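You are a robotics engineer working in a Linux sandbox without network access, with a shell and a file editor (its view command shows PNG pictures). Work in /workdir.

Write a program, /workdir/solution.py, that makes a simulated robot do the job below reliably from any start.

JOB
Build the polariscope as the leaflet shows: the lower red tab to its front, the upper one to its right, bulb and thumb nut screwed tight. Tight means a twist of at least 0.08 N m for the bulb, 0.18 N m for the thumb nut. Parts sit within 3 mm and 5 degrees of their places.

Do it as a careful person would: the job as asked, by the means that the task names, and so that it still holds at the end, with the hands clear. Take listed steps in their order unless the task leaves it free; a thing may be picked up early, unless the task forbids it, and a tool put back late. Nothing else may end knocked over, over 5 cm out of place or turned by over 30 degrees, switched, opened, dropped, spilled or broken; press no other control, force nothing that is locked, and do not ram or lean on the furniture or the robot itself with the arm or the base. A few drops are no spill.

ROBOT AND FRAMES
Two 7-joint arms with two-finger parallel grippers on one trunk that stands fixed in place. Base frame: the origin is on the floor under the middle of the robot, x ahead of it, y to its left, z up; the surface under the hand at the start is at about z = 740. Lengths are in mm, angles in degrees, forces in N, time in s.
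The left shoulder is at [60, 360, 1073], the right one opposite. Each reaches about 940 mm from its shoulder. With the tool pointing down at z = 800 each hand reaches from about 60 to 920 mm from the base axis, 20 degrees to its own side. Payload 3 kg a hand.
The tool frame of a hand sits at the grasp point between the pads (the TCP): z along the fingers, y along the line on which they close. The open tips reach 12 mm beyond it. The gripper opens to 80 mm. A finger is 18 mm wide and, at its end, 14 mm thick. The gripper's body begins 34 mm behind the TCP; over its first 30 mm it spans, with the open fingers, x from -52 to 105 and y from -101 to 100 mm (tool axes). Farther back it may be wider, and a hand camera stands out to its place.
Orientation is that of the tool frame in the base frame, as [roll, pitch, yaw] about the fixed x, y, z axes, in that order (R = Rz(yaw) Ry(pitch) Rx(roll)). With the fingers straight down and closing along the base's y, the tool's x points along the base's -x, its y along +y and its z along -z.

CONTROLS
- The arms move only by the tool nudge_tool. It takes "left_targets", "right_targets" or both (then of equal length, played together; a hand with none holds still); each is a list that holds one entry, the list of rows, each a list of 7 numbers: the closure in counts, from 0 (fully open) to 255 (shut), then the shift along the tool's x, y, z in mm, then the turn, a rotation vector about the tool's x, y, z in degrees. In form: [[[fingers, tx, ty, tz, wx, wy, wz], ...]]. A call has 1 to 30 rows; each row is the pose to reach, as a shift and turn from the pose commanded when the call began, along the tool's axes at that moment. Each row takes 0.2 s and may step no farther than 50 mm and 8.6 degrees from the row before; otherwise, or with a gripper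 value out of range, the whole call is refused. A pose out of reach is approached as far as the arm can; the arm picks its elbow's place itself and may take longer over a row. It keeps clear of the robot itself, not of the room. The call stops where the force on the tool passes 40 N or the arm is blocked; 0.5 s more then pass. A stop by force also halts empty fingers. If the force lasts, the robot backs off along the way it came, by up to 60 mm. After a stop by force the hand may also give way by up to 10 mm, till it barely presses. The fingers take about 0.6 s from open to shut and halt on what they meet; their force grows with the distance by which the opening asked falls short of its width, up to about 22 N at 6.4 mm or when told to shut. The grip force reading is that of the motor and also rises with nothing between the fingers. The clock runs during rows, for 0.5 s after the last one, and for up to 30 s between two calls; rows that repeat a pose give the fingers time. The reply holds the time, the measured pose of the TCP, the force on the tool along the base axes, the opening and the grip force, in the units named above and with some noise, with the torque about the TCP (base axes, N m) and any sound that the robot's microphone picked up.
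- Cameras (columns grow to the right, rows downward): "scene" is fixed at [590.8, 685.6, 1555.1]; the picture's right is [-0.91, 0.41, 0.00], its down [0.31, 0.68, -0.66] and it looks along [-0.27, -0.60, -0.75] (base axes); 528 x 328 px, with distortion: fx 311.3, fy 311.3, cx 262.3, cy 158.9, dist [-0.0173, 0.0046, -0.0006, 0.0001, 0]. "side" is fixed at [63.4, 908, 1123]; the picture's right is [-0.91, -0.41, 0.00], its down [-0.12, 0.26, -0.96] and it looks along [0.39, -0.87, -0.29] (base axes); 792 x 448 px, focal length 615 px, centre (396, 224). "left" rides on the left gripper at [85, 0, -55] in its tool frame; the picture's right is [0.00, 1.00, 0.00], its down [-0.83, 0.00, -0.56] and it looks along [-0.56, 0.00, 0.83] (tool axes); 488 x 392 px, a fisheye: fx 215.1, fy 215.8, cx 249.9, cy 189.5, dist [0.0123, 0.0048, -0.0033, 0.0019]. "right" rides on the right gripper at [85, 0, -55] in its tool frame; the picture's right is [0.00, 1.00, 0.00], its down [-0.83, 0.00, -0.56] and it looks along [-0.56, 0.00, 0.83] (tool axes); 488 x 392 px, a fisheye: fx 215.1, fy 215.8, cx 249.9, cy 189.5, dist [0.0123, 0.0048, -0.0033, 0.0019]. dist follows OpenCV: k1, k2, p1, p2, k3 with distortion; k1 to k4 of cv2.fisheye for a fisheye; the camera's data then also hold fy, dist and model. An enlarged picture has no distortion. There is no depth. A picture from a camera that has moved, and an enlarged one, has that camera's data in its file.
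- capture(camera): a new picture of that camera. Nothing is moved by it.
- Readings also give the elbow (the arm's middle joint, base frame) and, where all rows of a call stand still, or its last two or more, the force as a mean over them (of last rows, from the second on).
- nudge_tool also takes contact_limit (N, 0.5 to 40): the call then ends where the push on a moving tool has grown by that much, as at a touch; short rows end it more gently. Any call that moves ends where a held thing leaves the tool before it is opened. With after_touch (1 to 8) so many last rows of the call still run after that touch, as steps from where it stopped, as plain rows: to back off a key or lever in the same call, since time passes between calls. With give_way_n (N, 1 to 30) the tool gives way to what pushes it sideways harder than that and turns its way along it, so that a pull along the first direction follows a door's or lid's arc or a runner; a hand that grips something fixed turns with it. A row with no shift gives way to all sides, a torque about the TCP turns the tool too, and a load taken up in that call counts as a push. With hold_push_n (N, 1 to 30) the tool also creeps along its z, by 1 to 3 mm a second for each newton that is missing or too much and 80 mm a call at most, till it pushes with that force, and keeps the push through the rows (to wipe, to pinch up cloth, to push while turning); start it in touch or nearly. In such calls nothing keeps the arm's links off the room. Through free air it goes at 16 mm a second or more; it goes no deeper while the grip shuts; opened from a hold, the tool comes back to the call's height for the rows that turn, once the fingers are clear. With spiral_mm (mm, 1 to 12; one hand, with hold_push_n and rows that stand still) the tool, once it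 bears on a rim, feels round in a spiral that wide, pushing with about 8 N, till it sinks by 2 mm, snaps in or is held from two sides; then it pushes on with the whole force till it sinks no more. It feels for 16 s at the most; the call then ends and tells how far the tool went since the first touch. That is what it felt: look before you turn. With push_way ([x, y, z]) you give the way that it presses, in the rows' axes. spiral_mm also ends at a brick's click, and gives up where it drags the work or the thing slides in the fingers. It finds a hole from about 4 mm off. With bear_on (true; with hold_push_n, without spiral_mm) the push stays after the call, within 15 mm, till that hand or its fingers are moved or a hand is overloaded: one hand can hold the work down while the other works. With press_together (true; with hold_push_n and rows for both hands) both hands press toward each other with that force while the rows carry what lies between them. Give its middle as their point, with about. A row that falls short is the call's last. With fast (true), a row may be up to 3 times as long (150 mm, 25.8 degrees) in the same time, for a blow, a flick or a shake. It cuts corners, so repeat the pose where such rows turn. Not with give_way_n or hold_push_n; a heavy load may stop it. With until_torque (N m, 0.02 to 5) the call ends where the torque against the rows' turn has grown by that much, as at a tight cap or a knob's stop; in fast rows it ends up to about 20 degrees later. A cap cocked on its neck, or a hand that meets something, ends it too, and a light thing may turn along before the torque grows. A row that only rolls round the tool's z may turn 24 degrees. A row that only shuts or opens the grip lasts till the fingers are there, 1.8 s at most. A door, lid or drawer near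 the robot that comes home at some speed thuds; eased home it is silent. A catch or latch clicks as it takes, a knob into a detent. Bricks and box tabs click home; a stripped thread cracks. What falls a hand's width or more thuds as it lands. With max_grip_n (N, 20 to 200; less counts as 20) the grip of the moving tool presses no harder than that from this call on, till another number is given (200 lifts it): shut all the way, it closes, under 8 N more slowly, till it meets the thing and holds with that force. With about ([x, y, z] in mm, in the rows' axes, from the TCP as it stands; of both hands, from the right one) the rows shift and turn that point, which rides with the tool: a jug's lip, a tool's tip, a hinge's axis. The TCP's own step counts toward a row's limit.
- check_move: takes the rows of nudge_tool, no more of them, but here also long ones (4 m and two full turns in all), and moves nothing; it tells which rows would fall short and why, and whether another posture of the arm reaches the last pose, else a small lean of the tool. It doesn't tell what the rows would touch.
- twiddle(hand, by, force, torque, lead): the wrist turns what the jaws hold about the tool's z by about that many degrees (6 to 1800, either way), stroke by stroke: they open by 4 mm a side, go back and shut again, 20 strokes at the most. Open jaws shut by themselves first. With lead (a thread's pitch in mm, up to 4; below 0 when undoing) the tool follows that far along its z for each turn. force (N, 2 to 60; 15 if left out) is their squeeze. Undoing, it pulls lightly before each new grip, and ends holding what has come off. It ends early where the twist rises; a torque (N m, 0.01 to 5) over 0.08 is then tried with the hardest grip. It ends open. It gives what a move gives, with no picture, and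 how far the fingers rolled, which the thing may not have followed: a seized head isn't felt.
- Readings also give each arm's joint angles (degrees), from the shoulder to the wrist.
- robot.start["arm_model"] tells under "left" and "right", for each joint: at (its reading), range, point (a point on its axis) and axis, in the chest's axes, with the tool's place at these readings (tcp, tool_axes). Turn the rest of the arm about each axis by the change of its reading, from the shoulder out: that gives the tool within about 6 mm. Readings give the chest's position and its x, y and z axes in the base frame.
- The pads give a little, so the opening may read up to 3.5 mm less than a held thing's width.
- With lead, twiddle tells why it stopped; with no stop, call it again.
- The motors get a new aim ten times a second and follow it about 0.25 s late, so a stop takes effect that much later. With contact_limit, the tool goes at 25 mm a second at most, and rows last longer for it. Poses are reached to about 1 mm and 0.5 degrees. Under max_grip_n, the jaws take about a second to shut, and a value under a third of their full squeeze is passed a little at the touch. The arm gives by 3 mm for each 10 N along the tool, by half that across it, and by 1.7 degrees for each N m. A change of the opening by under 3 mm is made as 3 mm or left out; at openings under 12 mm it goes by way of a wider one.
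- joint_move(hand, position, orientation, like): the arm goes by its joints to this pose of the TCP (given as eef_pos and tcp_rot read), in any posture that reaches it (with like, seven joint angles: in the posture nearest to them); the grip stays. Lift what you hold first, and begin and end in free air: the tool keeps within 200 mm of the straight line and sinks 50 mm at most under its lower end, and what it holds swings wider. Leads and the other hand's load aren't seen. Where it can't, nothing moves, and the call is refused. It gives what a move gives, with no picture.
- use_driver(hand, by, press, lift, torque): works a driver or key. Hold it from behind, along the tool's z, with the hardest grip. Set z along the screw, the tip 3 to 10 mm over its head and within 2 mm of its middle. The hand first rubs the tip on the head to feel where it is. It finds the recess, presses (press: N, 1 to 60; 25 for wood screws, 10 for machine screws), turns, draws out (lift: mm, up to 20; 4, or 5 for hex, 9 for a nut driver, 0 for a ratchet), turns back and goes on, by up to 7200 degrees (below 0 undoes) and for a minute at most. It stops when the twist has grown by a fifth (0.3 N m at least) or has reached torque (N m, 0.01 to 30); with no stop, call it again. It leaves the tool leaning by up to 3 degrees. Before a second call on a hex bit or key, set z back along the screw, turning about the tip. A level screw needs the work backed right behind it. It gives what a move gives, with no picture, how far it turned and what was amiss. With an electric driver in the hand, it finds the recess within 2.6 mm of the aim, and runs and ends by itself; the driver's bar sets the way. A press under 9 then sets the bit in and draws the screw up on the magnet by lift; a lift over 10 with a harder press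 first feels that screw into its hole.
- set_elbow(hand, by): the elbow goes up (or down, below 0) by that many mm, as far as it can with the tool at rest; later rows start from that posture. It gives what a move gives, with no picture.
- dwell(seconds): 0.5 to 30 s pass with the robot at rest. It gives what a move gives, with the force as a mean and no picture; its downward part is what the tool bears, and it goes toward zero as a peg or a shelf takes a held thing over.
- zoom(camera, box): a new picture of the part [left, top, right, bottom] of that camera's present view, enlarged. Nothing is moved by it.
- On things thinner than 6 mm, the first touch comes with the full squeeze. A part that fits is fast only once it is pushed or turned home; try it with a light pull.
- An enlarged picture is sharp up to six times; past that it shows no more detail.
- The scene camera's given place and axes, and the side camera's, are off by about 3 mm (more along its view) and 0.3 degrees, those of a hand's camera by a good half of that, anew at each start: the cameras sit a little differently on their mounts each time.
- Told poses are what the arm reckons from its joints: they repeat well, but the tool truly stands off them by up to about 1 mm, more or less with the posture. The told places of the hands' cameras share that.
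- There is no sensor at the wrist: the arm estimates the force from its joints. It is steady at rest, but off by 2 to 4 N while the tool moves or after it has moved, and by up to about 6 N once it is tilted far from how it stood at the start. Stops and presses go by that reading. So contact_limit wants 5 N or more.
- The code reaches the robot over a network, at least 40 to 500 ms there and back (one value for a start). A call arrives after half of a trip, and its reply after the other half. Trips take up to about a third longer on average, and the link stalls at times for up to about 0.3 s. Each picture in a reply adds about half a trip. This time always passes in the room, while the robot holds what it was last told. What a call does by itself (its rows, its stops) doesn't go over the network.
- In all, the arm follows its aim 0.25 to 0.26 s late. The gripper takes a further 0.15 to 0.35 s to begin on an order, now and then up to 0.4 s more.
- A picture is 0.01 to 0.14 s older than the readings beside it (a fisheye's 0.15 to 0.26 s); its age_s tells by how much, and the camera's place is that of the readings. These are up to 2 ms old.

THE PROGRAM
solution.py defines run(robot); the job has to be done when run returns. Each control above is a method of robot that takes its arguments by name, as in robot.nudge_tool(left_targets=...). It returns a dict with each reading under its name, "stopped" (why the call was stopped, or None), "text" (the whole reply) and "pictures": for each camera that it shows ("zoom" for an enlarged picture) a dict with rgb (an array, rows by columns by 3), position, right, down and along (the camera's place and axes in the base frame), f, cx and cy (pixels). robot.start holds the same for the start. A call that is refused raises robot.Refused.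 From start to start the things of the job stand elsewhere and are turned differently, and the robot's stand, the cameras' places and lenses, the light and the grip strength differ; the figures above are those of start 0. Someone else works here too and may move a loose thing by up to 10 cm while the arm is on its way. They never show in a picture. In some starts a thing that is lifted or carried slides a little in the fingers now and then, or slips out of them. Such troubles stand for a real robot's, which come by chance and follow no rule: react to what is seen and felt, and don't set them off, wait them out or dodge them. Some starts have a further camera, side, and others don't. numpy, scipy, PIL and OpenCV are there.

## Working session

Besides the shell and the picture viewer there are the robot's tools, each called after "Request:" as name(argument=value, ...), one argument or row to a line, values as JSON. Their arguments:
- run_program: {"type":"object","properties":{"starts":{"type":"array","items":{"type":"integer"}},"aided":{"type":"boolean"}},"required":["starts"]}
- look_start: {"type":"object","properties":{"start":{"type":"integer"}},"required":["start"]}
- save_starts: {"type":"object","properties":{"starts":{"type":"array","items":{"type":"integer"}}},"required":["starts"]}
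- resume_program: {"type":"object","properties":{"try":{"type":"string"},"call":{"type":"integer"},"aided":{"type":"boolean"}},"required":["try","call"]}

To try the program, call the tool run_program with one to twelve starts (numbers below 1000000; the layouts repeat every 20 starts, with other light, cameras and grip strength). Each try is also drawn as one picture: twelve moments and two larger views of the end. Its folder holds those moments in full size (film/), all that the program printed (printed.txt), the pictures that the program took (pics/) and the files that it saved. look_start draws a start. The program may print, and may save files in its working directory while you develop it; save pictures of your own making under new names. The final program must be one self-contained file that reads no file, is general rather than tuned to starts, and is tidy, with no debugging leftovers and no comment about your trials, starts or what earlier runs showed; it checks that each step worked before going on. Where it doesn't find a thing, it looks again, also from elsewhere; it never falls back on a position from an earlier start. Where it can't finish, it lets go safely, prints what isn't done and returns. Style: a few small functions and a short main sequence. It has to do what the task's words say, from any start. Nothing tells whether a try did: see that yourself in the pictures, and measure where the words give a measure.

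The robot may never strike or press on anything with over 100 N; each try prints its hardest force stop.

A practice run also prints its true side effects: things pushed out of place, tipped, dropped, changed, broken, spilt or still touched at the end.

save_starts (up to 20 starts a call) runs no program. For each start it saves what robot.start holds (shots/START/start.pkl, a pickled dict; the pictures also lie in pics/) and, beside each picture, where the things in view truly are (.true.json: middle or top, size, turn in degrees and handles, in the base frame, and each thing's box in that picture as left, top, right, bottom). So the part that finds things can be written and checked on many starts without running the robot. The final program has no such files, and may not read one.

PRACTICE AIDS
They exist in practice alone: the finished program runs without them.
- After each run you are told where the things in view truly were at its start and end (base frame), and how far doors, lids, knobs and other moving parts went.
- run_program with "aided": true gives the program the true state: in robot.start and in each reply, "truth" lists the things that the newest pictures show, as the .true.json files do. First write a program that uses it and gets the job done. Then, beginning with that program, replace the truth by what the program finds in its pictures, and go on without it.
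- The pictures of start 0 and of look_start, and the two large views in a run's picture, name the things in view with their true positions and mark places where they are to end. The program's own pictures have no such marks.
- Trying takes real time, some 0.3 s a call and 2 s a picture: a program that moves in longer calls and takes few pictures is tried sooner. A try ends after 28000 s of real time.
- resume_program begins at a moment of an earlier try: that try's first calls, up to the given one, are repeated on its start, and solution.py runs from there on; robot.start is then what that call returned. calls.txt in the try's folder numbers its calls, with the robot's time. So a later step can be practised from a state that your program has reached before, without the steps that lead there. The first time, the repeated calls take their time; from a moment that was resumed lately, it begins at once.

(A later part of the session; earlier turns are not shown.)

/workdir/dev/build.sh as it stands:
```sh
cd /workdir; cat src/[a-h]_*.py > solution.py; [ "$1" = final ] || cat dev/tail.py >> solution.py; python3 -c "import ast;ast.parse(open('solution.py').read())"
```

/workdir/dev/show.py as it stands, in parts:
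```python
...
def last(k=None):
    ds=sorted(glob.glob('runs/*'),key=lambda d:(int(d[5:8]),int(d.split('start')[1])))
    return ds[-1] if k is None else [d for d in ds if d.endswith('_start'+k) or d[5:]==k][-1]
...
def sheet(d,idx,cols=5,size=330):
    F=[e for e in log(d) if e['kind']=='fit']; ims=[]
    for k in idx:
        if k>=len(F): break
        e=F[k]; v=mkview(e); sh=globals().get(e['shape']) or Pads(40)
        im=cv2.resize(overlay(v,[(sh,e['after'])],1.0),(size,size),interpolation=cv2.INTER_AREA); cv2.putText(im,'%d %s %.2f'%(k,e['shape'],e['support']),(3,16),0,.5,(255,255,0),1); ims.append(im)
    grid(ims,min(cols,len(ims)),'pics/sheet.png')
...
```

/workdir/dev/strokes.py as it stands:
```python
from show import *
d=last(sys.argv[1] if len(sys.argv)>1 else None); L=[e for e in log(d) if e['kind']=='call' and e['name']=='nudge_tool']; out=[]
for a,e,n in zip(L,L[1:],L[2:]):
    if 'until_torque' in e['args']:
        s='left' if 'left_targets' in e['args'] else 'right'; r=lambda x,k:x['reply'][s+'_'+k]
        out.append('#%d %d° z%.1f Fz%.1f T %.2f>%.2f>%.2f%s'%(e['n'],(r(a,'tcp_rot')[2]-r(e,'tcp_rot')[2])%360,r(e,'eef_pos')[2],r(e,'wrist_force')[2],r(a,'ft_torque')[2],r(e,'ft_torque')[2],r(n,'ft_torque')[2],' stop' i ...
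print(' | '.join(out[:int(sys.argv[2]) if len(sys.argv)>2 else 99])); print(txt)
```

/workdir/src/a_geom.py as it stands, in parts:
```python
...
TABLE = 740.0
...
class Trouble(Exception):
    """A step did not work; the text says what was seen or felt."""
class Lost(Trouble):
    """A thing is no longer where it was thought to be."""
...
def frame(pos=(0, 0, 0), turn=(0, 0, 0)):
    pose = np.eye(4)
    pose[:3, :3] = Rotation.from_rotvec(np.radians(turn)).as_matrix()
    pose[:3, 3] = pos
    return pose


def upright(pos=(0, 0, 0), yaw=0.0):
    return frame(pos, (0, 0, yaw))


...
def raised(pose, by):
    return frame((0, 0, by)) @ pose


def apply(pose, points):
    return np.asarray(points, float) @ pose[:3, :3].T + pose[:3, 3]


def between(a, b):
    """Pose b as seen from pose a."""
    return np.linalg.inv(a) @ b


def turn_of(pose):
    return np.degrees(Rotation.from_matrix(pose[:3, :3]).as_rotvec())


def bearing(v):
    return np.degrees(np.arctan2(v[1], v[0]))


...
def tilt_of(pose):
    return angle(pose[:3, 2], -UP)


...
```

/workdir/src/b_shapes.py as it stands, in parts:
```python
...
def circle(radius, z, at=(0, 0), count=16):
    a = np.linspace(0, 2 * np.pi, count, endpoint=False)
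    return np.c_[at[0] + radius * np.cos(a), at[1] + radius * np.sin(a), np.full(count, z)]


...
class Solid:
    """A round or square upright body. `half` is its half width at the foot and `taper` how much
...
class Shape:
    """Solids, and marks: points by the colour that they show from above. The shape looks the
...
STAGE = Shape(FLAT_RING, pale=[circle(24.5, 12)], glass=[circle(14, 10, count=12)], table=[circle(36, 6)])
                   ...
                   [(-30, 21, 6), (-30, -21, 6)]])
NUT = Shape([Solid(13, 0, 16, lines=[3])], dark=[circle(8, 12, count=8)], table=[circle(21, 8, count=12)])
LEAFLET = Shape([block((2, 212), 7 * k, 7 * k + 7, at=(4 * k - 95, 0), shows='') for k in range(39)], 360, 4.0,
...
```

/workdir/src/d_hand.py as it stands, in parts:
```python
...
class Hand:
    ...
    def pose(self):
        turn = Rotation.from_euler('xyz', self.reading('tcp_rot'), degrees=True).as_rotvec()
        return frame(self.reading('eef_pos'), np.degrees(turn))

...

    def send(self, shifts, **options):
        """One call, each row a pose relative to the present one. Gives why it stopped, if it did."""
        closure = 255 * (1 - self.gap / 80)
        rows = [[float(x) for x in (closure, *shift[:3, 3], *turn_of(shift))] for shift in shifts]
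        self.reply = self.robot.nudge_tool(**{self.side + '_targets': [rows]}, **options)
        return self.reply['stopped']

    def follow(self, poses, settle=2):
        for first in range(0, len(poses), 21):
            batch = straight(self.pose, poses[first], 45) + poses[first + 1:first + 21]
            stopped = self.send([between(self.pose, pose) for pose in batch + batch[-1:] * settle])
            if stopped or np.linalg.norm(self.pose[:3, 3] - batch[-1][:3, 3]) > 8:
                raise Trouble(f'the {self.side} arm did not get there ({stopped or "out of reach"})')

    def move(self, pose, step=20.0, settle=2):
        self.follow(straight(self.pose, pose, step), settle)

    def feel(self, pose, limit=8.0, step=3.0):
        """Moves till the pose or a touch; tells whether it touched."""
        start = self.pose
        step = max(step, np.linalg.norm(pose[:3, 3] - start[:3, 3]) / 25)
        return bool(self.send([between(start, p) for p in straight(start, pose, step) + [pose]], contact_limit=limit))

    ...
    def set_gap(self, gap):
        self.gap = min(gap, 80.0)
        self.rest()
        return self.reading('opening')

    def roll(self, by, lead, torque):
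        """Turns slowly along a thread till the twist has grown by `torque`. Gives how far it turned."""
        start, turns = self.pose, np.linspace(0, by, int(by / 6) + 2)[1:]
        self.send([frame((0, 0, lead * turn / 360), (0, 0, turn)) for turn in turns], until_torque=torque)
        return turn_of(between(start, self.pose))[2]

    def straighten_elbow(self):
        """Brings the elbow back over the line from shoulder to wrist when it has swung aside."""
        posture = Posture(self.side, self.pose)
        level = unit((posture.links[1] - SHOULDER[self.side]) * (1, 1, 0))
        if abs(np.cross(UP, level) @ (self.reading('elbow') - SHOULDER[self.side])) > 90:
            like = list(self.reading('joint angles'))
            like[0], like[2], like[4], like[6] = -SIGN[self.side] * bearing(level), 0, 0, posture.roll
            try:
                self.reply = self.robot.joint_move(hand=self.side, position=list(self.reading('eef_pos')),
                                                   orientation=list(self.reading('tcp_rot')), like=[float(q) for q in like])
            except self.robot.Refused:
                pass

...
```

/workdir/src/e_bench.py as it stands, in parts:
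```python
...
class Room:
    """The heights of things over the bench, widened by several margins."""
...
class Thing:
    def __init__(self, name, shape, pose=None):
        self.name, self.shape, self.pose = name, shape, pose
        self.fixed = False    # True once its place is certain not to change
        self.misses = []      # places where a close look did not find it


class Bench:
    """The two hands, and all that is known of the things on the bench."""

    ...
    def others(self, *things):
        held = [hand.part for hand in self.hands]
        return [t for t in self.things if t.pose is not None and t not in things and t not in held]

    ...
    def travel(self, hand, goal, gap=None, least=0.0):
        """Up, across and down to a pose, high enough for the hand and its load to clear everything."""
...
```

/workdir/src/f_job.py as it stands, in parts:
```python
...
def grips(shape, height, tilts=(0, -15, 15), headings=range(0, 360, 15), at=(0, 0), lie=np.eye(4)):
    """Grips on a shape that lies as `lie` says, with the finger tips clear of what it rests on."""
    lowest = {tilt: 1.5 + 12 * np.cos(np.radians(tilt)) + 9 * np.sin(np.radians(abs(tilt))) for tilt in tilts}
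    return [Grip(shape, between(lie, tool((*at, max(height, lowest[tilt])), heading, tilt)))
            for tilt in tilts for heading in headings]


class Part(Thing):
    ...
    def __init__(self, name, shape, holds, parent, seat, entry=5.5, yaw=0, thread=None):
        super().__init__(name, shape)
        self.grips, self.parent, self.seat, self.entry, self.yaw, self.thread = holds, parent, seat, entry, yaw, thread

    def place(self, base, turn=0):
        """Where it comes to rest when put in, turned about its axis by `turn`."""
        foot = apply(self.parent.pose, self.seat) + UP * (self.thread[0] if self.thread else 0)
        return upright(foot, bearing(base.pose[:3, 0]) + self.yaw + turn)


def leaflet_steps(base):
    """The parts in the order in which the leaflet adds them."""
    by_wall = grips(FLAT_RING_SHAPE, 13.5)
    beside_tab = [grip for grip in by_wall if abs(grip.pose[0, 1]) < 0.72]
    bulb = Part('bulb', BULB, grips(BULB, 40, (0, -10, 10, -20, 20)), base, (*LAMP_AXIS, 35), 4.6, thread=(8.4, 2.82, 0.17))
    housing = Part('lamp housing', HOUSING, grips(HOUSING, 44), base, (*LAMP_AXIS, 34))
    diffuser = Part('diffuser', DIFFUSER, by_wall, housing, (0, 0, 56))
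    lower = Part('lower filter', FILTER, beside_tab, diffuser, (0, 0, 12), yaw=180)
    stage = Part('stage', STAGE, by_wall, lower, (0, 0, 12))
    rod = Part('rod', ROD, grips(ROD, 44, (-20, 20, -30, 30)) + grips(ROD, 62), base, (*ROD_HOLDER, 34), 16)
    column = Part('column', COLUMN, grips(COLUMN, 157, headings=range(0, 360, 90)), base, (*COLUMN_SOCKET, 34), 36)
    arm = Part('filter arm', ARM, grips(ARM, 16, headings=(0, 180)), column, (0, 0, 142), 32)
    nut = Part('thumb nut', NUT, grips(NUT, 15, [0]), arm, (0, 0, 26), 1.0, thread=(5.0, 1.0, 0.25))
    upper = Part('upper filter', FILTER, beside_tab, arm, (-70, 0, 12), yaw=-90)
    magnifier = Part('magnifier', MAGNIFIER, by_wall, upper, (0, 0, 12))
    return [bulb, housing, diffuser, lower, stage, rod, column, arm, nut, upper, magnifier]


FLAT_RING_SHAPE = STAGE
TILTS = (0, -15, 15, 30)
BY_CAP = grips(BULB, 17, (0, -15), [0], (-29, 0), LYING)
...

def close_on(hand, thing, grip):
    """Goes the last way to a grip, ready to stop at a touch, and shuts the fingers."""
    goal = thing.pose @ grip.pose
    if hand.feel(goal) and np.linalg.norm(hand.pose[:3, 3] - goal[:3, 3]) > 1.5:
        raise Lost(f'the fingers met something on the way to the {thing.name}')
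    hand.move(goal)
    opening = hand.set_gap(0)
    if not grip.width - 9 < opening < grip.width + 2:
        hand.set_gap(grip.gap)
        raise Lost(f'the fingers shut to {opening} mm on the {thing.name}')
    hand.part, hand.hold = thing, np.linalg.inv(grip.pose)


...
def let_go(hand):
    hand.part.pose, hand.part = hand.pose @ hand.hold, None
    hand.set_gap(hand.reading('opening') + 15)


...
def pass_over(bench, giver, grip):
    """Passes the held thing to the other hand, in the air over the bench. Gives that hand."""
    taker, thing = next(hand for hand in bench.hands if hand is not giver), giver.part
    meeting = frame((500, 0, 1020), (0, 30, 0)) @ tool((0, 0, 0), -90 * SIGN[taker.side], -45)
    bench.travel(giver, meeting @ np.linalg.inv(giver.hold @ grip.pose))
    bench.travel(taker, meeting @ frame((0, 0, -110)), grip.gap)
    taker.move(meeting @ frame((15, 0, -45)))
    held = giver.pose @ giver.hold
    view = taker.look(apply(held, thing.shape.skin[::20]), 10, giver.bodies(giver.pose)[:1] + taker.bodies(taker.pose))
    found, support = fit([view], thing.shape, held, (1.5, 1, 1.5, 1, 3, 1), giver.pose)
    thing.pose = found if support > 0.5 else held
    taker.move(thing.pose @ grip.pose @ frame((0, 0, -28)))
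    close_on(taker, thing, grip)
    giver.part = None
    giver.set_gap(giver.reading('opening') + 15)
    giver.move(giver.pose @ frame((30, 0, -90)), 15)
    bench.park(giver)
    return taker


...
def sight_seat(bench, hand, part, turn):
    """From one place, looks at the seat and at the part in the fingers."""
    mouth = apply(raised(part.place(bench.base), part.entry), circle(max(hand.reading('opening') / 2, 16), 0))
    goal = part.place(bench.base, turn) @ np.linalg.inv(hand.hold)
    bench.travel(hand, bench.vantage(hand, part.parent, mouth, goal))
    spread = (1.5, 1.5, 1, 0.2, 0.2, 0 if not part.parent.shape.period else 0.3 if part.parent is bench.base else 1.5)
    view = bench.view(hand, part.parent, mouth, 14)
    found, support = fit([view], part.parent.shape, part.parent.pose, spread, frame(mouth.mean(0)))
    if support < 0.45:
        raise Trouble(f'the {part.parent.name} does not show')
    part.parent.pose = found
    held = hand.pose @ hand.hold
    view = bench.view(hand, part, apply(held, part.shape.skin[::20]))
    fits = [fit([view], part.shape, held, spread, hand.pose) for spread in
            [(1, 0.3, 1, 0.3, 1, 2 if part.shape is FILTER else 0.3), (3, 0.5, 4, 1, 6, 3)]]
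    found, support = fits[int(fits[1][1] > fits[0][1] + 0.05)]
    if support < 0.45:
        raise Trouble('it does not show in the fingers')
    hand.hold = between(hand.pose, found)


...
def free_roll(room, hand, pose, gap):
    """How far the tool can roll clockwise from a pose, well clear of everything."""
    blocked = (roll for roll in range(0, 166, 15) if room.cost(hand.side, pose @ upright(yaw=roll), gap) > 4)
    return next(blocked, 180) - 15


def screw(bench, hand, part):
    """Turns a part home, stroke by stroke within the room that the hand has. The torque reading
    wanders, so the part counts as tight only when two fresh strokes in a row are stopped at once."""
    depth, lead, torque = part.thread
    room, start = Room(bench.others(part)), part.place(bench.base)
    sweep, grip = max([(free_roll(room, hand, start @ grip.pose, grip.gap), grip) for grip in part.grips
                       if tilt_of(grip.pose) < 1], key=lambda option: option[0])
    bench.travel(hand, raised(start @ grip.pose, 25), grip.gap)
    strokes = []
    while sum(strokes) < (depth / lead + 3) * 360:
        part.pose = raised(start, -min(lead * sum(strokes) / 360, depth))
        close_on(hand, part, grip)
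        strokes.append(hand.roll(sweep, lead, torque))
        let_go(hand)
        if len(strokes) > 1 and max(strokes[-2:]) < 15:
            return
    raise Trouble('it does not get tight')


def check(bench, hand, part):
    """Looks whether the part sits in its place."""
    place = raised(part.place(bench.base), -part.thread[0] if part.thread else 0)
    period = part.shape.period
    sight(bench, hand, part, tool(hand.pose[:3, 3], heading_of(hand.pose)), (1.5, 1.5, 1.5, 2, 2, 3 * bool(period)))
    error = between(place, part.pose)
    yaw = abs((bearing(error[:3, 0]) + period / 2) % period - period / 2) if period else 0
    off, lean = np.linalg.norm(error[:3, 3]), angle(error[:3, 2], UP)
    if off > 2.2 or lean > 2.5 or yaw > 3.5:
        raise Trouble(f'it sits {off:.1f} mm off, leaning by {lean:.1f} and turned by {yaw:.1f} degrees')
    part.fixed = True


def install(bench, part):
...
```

View /workdir/pics/sheet.png

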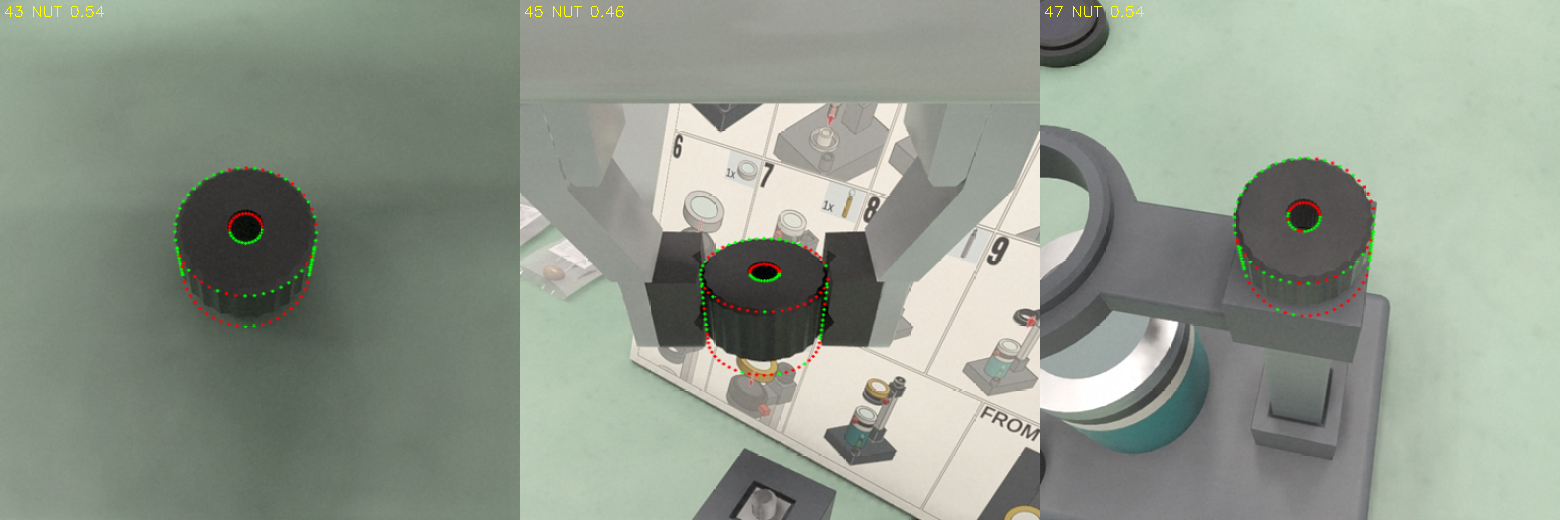

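```bash
cd /workdir; python3 - <<'EOF'
p='src/b_shapes.py'; s=open(p).read()
s=s.replace("NUT = Shape([Solid(13, 0, 16, lines=[3])], dark=[circle(8, 12, count=8)], table=[circle(21, 8, count=12)])",
"NUT = Shape([Solid(7, 0, 4, shows=''), Solid(12.85, 4, 16, lines=[3.3])],\n            dark=[circle(8, 12, count=8)], table=[circle(21, 8, count=12)])")
open(p,'w').write(s)

p='src/d_hand.py'; s=open(p).read()
a=s.index("    def send(self"); b=s.index("    def follow(self")
s=s[:a]+'''    def send(self, shifts, gaps=None, **options):
        """One call, each row a pose relative to the present one. Gives why it stopped, if it did."""
        rows = [[float(x) for x in (255 * (1 - gap / 80), *shift[:3, 3], *turn_of(shift))]
                for shift, gap in zip(shifts, gaps or [self.gap] * len(shifts))]
        self.reply = self.robot.nudge_tool(**{self.side + '_targets': [rows]}, **options)
        return self.reply['stopped']

'''+s[b:]
a=s.index("    def roll(self"); b=s.index("    def straighten_elbow")
s=s[:a]+'''    def spin(self, by, lead):
        """One quick stroke along a thread: shuts, turns, opens and turns back."""
        turns = np.linspace(0, by, int(by / 22) + 2)
        forth = [frame((0, 0, lead * turn / 360), (0, 0, turn)) for turn in turns]
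        back = [frame(forth[-1][:3, 3], (0, 0, turn)) for turn in turns[::-1]]
        return self.send(forth + back, [0] * len(forth) + [self.gap] * len(back))

    def tighten(self, by, lead, torque):
        """Turns slowly along a thread till the twist has grown by `torque`. Gives how far it turned."""
        start, turns = self.pose, np.linspace(0, by, int(by / 7) + 2)[1:]
        self.send([frame((0, 0, lead * turn / 360), (0, 0, turn)) for turn in turns], until_torque=torque)
        return turn_of(between(start, self.pose))[2]

'''+s[b:]
open(p,'w').write(s)

p='src/e_bench.py'; s=open(p).read()
s=s.replace('''        self.fixed = False ''','''        self.height = TABLE   # of its foot, when it is in its place
        self.fixed = False ''')
s=s.replace('''        self.misses = []      # places where a close look did not find it
''','''        self.misses = []      # places where a close look did not find it

    def level(self):
        self.pose = upright((*self.pose[:2, 3], self.height), bearing(self.pose[:3, 0]))
''')
open(p,'w').write(s)

p='src/f_job.py'; s=open(p).read()
s=s.replace('''entry, yaw, thread

''','''entry, yaw, thread
        self.height = parent.height + seat[2]

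''')
s=s.replace('''    mouth = apply(raised(part.place''','''    part.parent.level()
    mouth = apply(raised(part.place''')
s=s.replace("spread = (1.5, 1.5, 1, 0.2, 0.2, 0 if","spread = (1.5, 1.5, 0.4, 0.2, 0.2, 0 if")
a=s.index("def screw("); b=s.index("def check(")
s=s[:a]+'''def screw(bench, hand, part):
    """Runs a part down its thread and tightens it, stroke by stroke within the room that the hand has.
    The torque reading wanders, so it counts as tight only when two fresh strokes in a row stop early."""
    depth, lead, torque = part.thread
    room, start = Room(bench.others(part)), part.place(bench.base)
    sweep, grip = max([(free_roll(room, hand, start @ grip.pose, grip.gap), grip) for grip in part.grips
                       if tilt_of(grip.pose) < 1], key=lambda option: option[0])
    bench.travel(hand, raised(start @ grip.pose, 25), grip.gap)
    reach(hand, start @ grip.pose)
    strokes = [sweep] * int((depth / lead * 360 - 60) / sweep)
    if any(hand.spin(stroke, lead) for stroke in strokes):
        raise Trouble('it does not turn')
    while sum(strokes) < (depth / lead + 3) * 360:
        part.pose = raised(start, -min(lead * sum(strokes) / 360, depth))
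        hand.move(part.pose @ grip.pose, settle=0)
        close_on(hand, part, grip)
        strokes.append(hand.tighten(sweep, lead, torque))
        let_go(hand)
        if max(strokes[-2:]) < 30:
            return
    raise Trouble('it does not get tight')


'''+s[b:]
a=s.index("def close_on("); b=s.index("    opening = hand.set_gap(0)")
s=s[:a]+'''def reach(hand, goal):
    """Goes the last way to a grip, ready to stop at a touch."""
    if hand.feel(goal) and np.linalg.norm(hand.pose[:3, 3] - goal[:3, 3]) > 1.5:
        raise Lost('the fingers met something on their way')


def close_on(hand, thing, grip):
'''+s[b:]
s=s.replace('''    close_on(hand, thing, grip)
    return hand, end''','''    reach(hand, thing.pose @ grip.pose)
    close_on(hand, thing, grip)
    return hand, end''')
s=s.replace('''    close_on(taker, thing, grip)''','''    reach(taker, thing.pose @ grip.pose)
    close_on(taker, thing, grip)''')
s=s.replace("(5.0, 1.0, 0.25)","(5.0, 1.0, 0.21)")
s=s.replace("grips(FLAT_RING_SHAPE, 13.5)","grips(STAGE, 13.5)").replace("FLAT_RING_SHAPE = STAGE\n","")
s=s.replace('''    part.fixed = True
''','''    part.fixed = True
    part.level()
''')
open(p,'w').write(s)
EOF
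sh dev/build.sh
```

```text
(no output)
```

Request:
run_program(
  starts=[0,10],
  aided=true,
)

```text
start 0: the program ran to its end; ended at 620 s after 264 calls; force stops 0; side effects: none; picture: runs/022_start0/film.png
truly, at the start (base frame, mm): lamp housing middle [310.0, 74.0, 771.0], turned 14.0 degrees; diffuser ring middle [471.0, 254.0, 749.0], turned 77.0 degrees; polarising filter middle [549.0, 109.0, 749.0], turned 47.0 degrees; stage ring middle [358.0, 214.0, 746.0], turned -137.0 degrees; conoscope rod middle [516.0, -331.0, 779.0], turned -80.0 degrees; square column middle [495.0, -208.0, 833.0], turned -80.0 degrees; filter arm middle [459.0, 405.0, 753.0], turned -2.0 degrees; polarising filter middle [283.0, -36.0, 749.0], turned -179.0 degrees; magnifier ring middle [328.0, -325.0, 746.0], turned 165.0 degrees; bulb middle [399.0, -134.0, 753.0], turned 98.0 degrees; thumb nut middle [272.0, -220.0, 748.0], turned 24.0 degrees; parts rack middle [506.0, -272.0, 750.0], turned -80.0 degrees; leaflet middle [735.0, 9.0, 873.0], turned -89.0 degrees; polariscope base middle [470.0, -30.0, 775.0], turned -90.0 degrees; sample bag middle [792.0, 365.0, 750.0], turned -96.0 degrees
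truly, at the end (base frame, mm): lamp housing middle [445.0, -30.0, 805.0], turned -1.0 degrees; diffuser ring middle [445.0, -29.0, 839.0], turned 46.0 degrees; polarising filter middle [443.0, -36.0, 936.0], turned -1.0 degrees; stage ring middle [446.0, -29.0, 861.0], turned -151.0 degrees; conoscope rod middle [407.0, -73.0, 807.0], turned 0.0 degrees; square column middle [513.0, -30.0, 861.0], turned -90.0 degrees; filter arm middle [470.0, -30.0, 929.0], turned -90.0 degrees; polarising filter middle [439.0, -29.0, 852.0], turned -90.0 degrees; magnifier ring middle [328.0, -325.0, 746.0], turned 165.0 degrees; bulb middle [444.0, -30.0, 801.0], turned 4.0 degrees; thumb nut middle [512.0, -30.0, 950.0], turned -119.0 degrees; polariscope base middle [469.0, -30.0, 775.0], turned -90.0 degrees; leaflet middle [735.0, 9.0, 873.0], turned -89.0 degrees; parts rack middle [506.0, -272.0, 750.0], turned -80.0 degrees
py", line 1135, in run
    install(bench, part)
    ~~~~~~~^^^^^^^^^^^^^
  File "solution.py", line 1186, in g
    try: return f(*a, **k)
                ~^^^^^^^^^
  File "solution.py", line 1109, in install
    hand, best = take(bench, part, part.grips, places)
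                 ~~~~^^^^^^^^^^^^^^^^^^^^^^^^^^^^^^^^^
  File "solution.py", line 1186, in g
    try: return f(*a, **k)
                ~^^^^^^^^^
  File "solution.py", line 917, in take
    cost, hand, grip, _ = choose(room, bench.hands, holds, thing.pose, ends)
                          ~~~~~~^^^^^^^^^^^^^^^^^^^^^^^^^^^^^^^^^^^^^^^^^^^^
  File "solution.py", line 882, in choose
    taking = room.cost(hand.side, start @ grip.pose, grip.gap)
                                  ~~~~~~^~~~~~~~~~~
ValueError: matmul: Input operand 0 does not have enough dimensions (has 0, gufunc core with signature (n?,k),(k,m?)->(n?,m?) requires 1)

start 10: the program ran to its end; ended at 813 s after 343 calls; force stops 0; side effects: none; picture: runs/022_start10/film.png
truly, at the start (base frame, mm): lamp housing middle [549.0, 49.0, 771.0], turned 33.0 degrees; diffuser ring middle [477.0, 195.0, 749.0], turned -11.0 degrees; polarising filter middle [350.0, -26.0, 749.0], turned 43.0 degrees; stage ring middle [313.0, 197.0, 746.0], turned 91.0 degrees; conoscope rod middle [549.0, -372.0, 779.0], turned -91.0 degrees; square column middle [552.0, -247.0, 833.0], turned -91.0 degrees; filter arm middle [540.0, 309.0, 753.0], turned 83.0 degrees; polarising filter middle [416.0, -201.0, 749.0], turned 161.0 degrees; magnifier ring middle [353.0, -383.0, 746.0], turned 12.0 degrees; bulb middle [543.0, -191.0, 753.0], turned -94.0 degrees; thumb nut middle [439.0, -398.0, 748.0], turned -34.0 degrees; parts rack middle [550.0, -312.0, 750.0], turned -91.0 degrees; polariscope base middle [520.0, -80.0, 775.0], turned -90.0 degrees
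truly, at the end (base frame, mm): lamp housing middle [495.0, -80.0, 805.0], turned 18.0 degrees; diffuser ring middle [495.0, -80.0, 839.0], turned -85.0 degrees; polarising filter middle [493.0, -87.0, 936.0], turned 0.0 degrees; stage ring middle [496.0, -79.0, 860.0], turned 61.0 degrees; conoscope rod middle [457.0, -123.0, 807.0], turned -75.0 degrees; square column middle [564.0, -80.0, 861.0], turned -90.0 degrees; filter arm middle [521.0, -80.0, 928.0], turned -90.0 degrees; polarising filter middle [489.0, -80.0, 851.0], turned -89.0 degrees; magnifier ring middle [494.0, -80.0, 945.0], turned 42.0 degrees; bulb middle [495.0, -80.0, 801.0], turned 79.0 degrees; thumb nut middle [563.0, -80.0, 950.0], turned 161.0 degrees; parts rack middle [550.0, -312.0, 750.0], turned -91.0 degrees
diffuser: the diffuser is not where it was
rod: it sits 2.6 mm off, leaning by 2.0 and turned by 0.0 degrees
rod: it sits 2.6 mm off, leaning by 2.2 and turned by 0.0 degrees
```

```bash
cd /workdir; python3 dev/show.py t 10 0 120 | cut -c1-150; python3 dev/strokes.py 10;  python3 dev/strokes.py 0; python3 - <<'EOF'
import sys; sys.path.insert(0,'dev')
from show import *
for k in ('0','10'):
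    F=[e for e in log(last(k)) if e['kind']=='fit']
    print(k,[(i,e['shape'],round(float(e['support']),2)) for i,e in enumerate(F) if e['support']<.68])
    print([(e['n'],e['what'][0][:6],round(e['t'])) for e in log(last(k)) if e['kind']=='enter' and e['name']=='install'],[e['n'] for e in log(last(k)) if e['kind']=='call' and 'spiral_mm' in e['args']])
EOF
```

```text
runs/022_start10
  f0 #3 pads s0.95 d[ 0.  -0.6 -0.3] r[-0.  0.  0.] 
  f1 #6 pads s0.97 d[-1.9 -0.7 -3.7] r[-0.  0.  0.] 
  f2 #17 BASE s0.79 d[ 0.2  0.6 -1. ] r[ 0.  -0.   0.3] err[ 0.8 -0.2 -1. ]
#17 t54 install bulb
#17 t54 lay_out bulb
#17 t54 slide_rack
  f3 #20 RACK s0.79 d[ 0.2  0.6 -0.7] r[-0.  -0.  -0.1] err[ 0.8  0.3 -0.7]
  f4 #28 BULB s0.82 d[-0.1 -0.1 -0.3] r[-0.1  0.  -0. ] err[ 0.2 -0.8 -0.3]
#36 t100 slide_rack
  f5 #39 RACK s0.75 d[0.1 0.8 0.4] r[ 0.1 -0.  -0.1] err[ 0.5  0.2 -0.6]
  f6 #47 BULB s0.84 d[0.6 0.4 0.2] r[-0.1 -0.   0. ] err[ 0.9 -0.2 -0.1]
#51 t138 pass_over left
  f7 #57 BULB s0.74 d[ 0.5 -0.4 -1.5] r[0.2 0.2 0.1] err[-29.3   2.7 -16.7]
  f8 #67 BASE s0.87 d[-0.3  0.2 -0.5] r[-0. -0. -0.] err[ 0.5 -0.1 -0.5]
  f9 #68 BULB s0.85 d[-0.1  0.  -0.3] r[-0.1 -0.4 -0. ] err[-0.1 -0.1 -0.4]
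  f10 #68 BULB s0.85 d[-0.1  0.1 -0.4] r[-0.2 -0.5 -0. ] err[-0.1 -0.1 -0.5]
#72 t188 screw right bulb
   #84 r 24 {'until_torque': 0.17} [495.0, -80.6, 815.7] F [-0.6, -0.2, 0.2] Tz 0.02 o 24.9 stopped in row 3 (right hand): the torque grew by the amou
   #88 r 24 {'until_torque': 0.17} [494.9, -80.4, 814.6] F [-1.1, -1.5, 0.1] Tz 0.02 o 25.3 stopped in row 8 (right hand): the torque grew by the amou
   #92 r 24 {'until_torque': 0.17} [495.5, -79.8, 814.6] F [1.2, 1.9, -1.0] Tz -0.08 o 24.9 stopped in row 7 (right hand): the torque grew by the amou
   #96 r 24 {'until_torque': 0.17} [495.1, -80.0, 814.5] F [1.1, 0.7, -1.9] Tz -0.01 o 25.3 stopped in row 2 (right hand): the torque grew by the amou
   #100 r 24 {'until_torque': 0.17} [495.0, -79.5, 814.5] F [-0.5, 1.5, 2.0] Tz -0.06 o 25.3 stopped in row 3 (right hand): the torque grew by the amo
  f11 #103 BULB s0.94 d[ 0.4 -0.8  0.3] r[ 0.  -0.1  0. ] err[ 0.3 -0.4 -0.2]
#103 t258 install lamp housing
  f12 #105 HOUSING s0.86 d[ 1.5  0.1 -0.7] r[ 0. -0.  0.] err[ 0.6  0.3 -0.7]
  f13 #111 BASE s0.77 d[-0.1 -0.1 -0.5] r[-0.  -0.   0.2] err[ 0.5 -0.2 -0.5]
  f14 #112 HOUSING s0.86 d[-0.2 -0.   0.7] r[ 0.2 -0.   0. ] err[ 0.9  0.4 -0.5]
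  f15 #112 HOUSING s0.86 d[-0.2 -0.   0.7] r[ 0.2 -0.   0. ] err[ 0.9  0.4 -0.5]
  f16 #118 HOUSING s0.87 d[ 0.5  0.3 -0.3] r[ 0.2 -0.2 -0. ] err[ 0.7  0.6 -0.9]
#118 t286 install diffuser
#84 7° z815.7 Fz0.2 T -0.10>0.02>0.04 stop | #88 45° z814.6 Fz0.1 T 0.01>0.02>-0.01 stop | #92 35° z814.6 Fz-1.0 T 0.03>-0.08>-0.01 stop | #96 3° z814.5 Fz-1.9 T 0.05>-0.01>0.11 stop | #100 5° z814.5 Fz2.0 T 0.03>-0.06>-0.02 stop | #290 80° z956.3 Fz-0.3 T -0.02>-0.07>-0.06 stop | #294 165° z956.4 Fz-0.2 T 0.14>0.04>0.06 | #299 97° z955.9 Fz0.9 T 0.07>0.07>0.08 stop | #303 2° z956.1 Fz0.3 T 0.20>-0.18>0.06 stop | #307 2° z956.3 Fz1.7 T 0.07>-0.11>0.06 stop
stopped in row 2 (right hand): the torque grew by the amount asked; the commanded pose is now the measured one
#68 88° z814.3 Fz0.7 T 0.15>-0.05>-0.06 stop | #72 7° z814.3 Fz-0.2 T 0.13>0.13>0.08 stop | #76 9° z814.6 Fz-1.0 T 0.17>-0.01>0.03 stop | #229 131° z956.3 Fz0.0 T -0.06>0.07>0.06 stop | #233 165° z954.9 Fz1.2 T 0.19>0.13>0.12 | #238 41° z955.8 Fz0.0 T 0.08>-0.04>0.05 stop | #242 4° z956.0 Fz0.7 T 0.01>0.11>0.17 stop | #246 14° z955.9 Fz0.5 T -0.01>0.08>0.03 stop
stopped in row 3 (left hand): the torque grew by the amount asked; the commanded pose is now the measured one
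0 [(21, 'DIFFUSER', 0.64), (36, 'BASE', 0.66), (37, 'COLUMN', 0.42), (38, 'COLUMN', 0.65), (40, 'COLUMN', 0.38), (48, 'NUT', 0.6), (49, 'ARM', 0.57), (50, 'NUT', 0.58), (52, 'NUT', 0.6), (54, 'ARM', 0.68)]
[(17, 'bulb', 51), (79, 'lamp h', 204), (96, 'diffus', 241), (112, 'lower ', 274), (127, 'stage', 301), (142, 'rod', 330), (158, 'column', 364), (183, 'filter', 423), (200, 'thumb ', 463), (249, 'upper ', 590), (264, 'magnif', 620)] [172]
10 [(17, 'DIFFUSER', 0.0), (37, 'ROD', 0.56), (42, 'ROD', 0.56), (45, 'ROD', 0.64), (58, 'NUT', 0.57), (59, 'ARM', 0.61), (60, 'NUT', 0.54), (61, 'NUT', 0.64), (62, 'NUT', 0.6), (64, 'ARM', 0.68)]
[(17, 'bulb', 54), (103, 'lamp h', 258), (118, 'diffus', 286), (132, 'diffus', 321), (148, 'lower ', 366), (165, 'stage', 405), (180, 'rod', 436), (196, 'rod', 468), (211, 'rod', 494), (226, 'column', 520), (242, 'filter', 552), (259, 'thumb ', 594), (310, 'upper ', 735), (326, 'magnif', 772)] []
```

View /workdir/runs/022_start10/film.png

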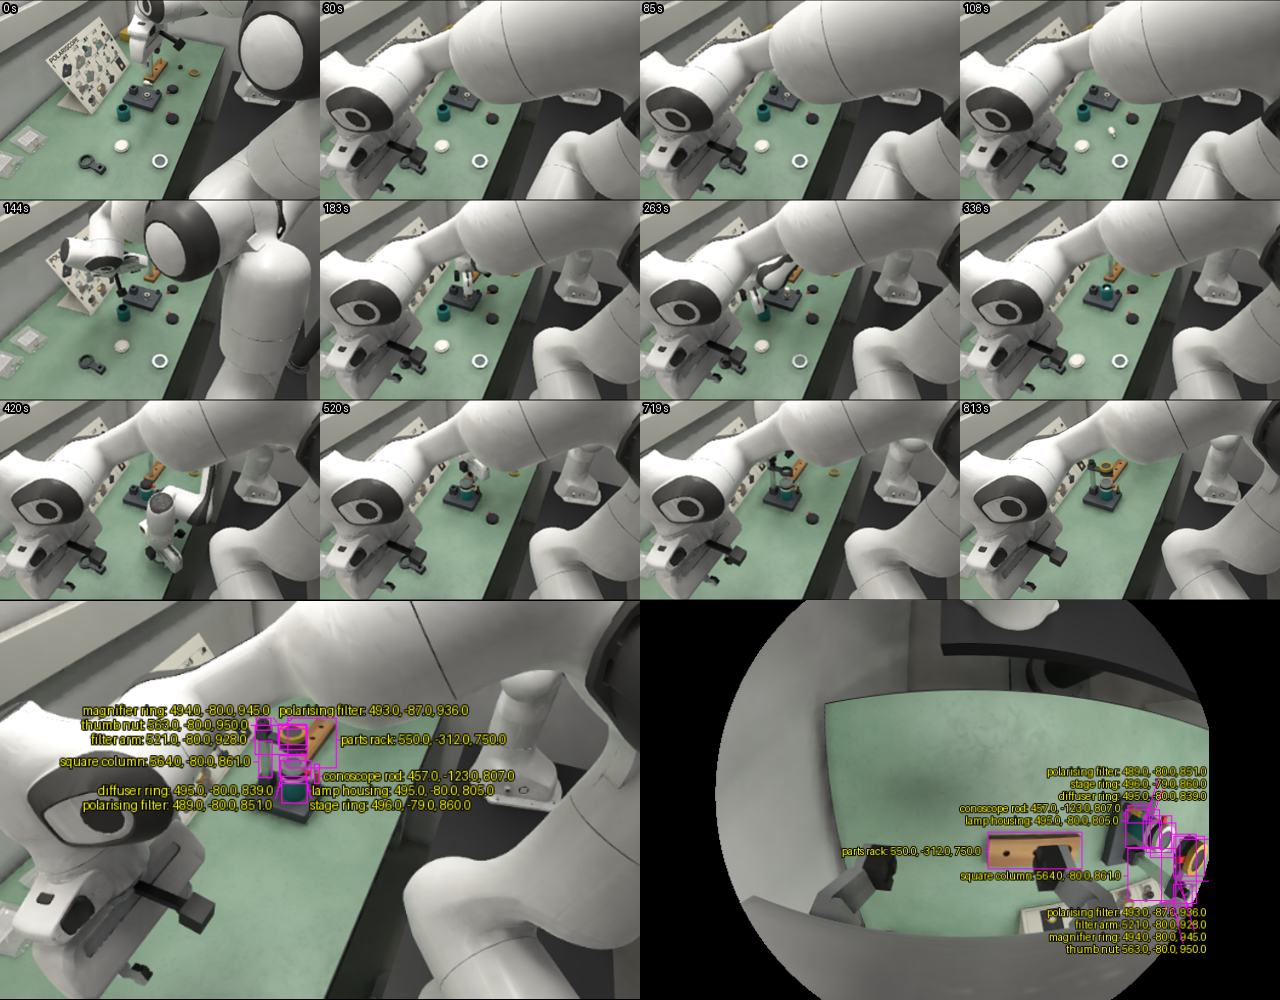

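```bash
cd /workdir; python3 dev/show.py t 0 158 183 | cut -c1-220; python3 dev/show.py t 10 180 196 | cut -c1-150; python3 dev/show.py s 0 35 36 37 38 39 40 41 49 50 54; cp pics/sheet.png pics/a.png;  python3 dev/show.py s 10 7 37 38 39 41 42 58 59 60 62; python3 -c "
import cv2,numpy as np,glob
a=np.vstack([cv2.imread('pics/a.png'),cv2.imread('pics/sheet.png')]); cv2.imwrite('pics/sheet.png',a)
print(sorted(glob.glob('runs/022_start0/pics/*'))[:14])"
```

```text
runs/022_start0
  f34 #158 ROD s0.85 d[-1.  -1.1  0.6] r[-0.3 -0.2 -0. ] err[-0.5  0.2 -0. ]
#158 t364 install column
  f35 #161 COLUMN s0.91 d[ 0.4  0.3 -0.4] r[-0.1 -0.   0.4] err[-0.9  0.4 -0.4]
  f36 #167 BASE s0.66 d[-0.1  0.1 -0.2] r[-0.1  0.1  0.1] err[-0.4  0.4 -0.2]
  f37 #168 COLUMN s0.42 d[-3.3  0.4 -2.8] r[ 0.2  0.9 -0. ] err[-4.3  0.5 10.2]
  f38 #168 COLUMN s0.65 d[-13.1  -0.7 -13.2] r[-0.2  4.3  0.3] err[-14.1  -0.6  -0.2]
   #172 r 3 {'hold_push_n': 12, 'spiral_mm': 3} [513.5, -27.6, 978.0] F [0.3, -2.8, 7.2] Tz -0.05 o 11.8 
  f39 #176 BASE s0.68 d[ 0.1  0.2 -0.2] r[-0.1  0.1 -0. ] err[-0.3  0.6 -0.2]
  f40 #177 COLUMN s0.38 d[7.7 0.2 1.5] r[ 0.1 -2.1 -0. ] err[ 1.3  1.  -5.3]
  f41 #177 COLUMN s0.86 d[12.9  0.   7. ] r[ 0.  -4.4 -0.2] err[6.5 0.8 0.2]
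  f42 #183 COLUMN s0.83 d[-1.   0.   0.1] r[ 0.   0.  -0.2] err[-0.   0.2 -0.4]
#183 t423 install filter arm
runs/022_start10
  f32 #180 STAGE s0.92 d[-0.3  0.6  0.1] r[ 0.1 -0.2 -0. ] err[ 0.6  0.  -0.4]
#180 t436 install rod
  f33 #183 ROD s0.82 d[ 0.6  0.4 -0.1] r[-0. -0.  0.] err[ 0.5 -0.2 -0.1]
  f34 #189 BASE s0.70 d[-0.4 -0.2 -0.2] r[-0. -0.  0.] err[ 0.1 -0.4 -0.2]
  f35 #190 ROD s0.89 d[-0.3  0.8  0.1] r[ 0.9 -0.3  0. ] err[0.3 0.3 0.3]
  f36 #190 ROD s0.96 d[-0.6  0.4  0.9] r[ 1.4 -0.5  0.1] err[-0.  -0.1  1.1]
  f37 #196 ROD s0.56 d[-0.   0.4  1.1] r[-1.1  1.5  0. ] err[0.8 0.1 2.3]
  TROUBLE it sits 2.6 mm off, leaning by 2.0 and turned by 0.0 degrees
#196 t468 install rod
['runs/022_start0/pics/000_left.json', 'runs/022_start0/pics/000_left.png', 'runs/022_start0/pics/000_right.json', 'runs/022_start0/pics/000_right.png', 'runs/022_start0/pics/000_scene.json', 'runs/022_start0/pics/000_scene.png', 'runs/022_start0/pics/000_side.json', 'runs/022_start0/pics/000_side.png', 'runs/022_start0/pics/004_zoom.json', 'runs/022_start0/pics/004_zoom.png', 'runs/022_start0/pics/007_zoom.json', 'runs/022_start0/pics/007_zoom.png', 'runs/022_start0/pics/010_zoom.json', 'runs/022_start0/pics/010_zoom.png']
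```

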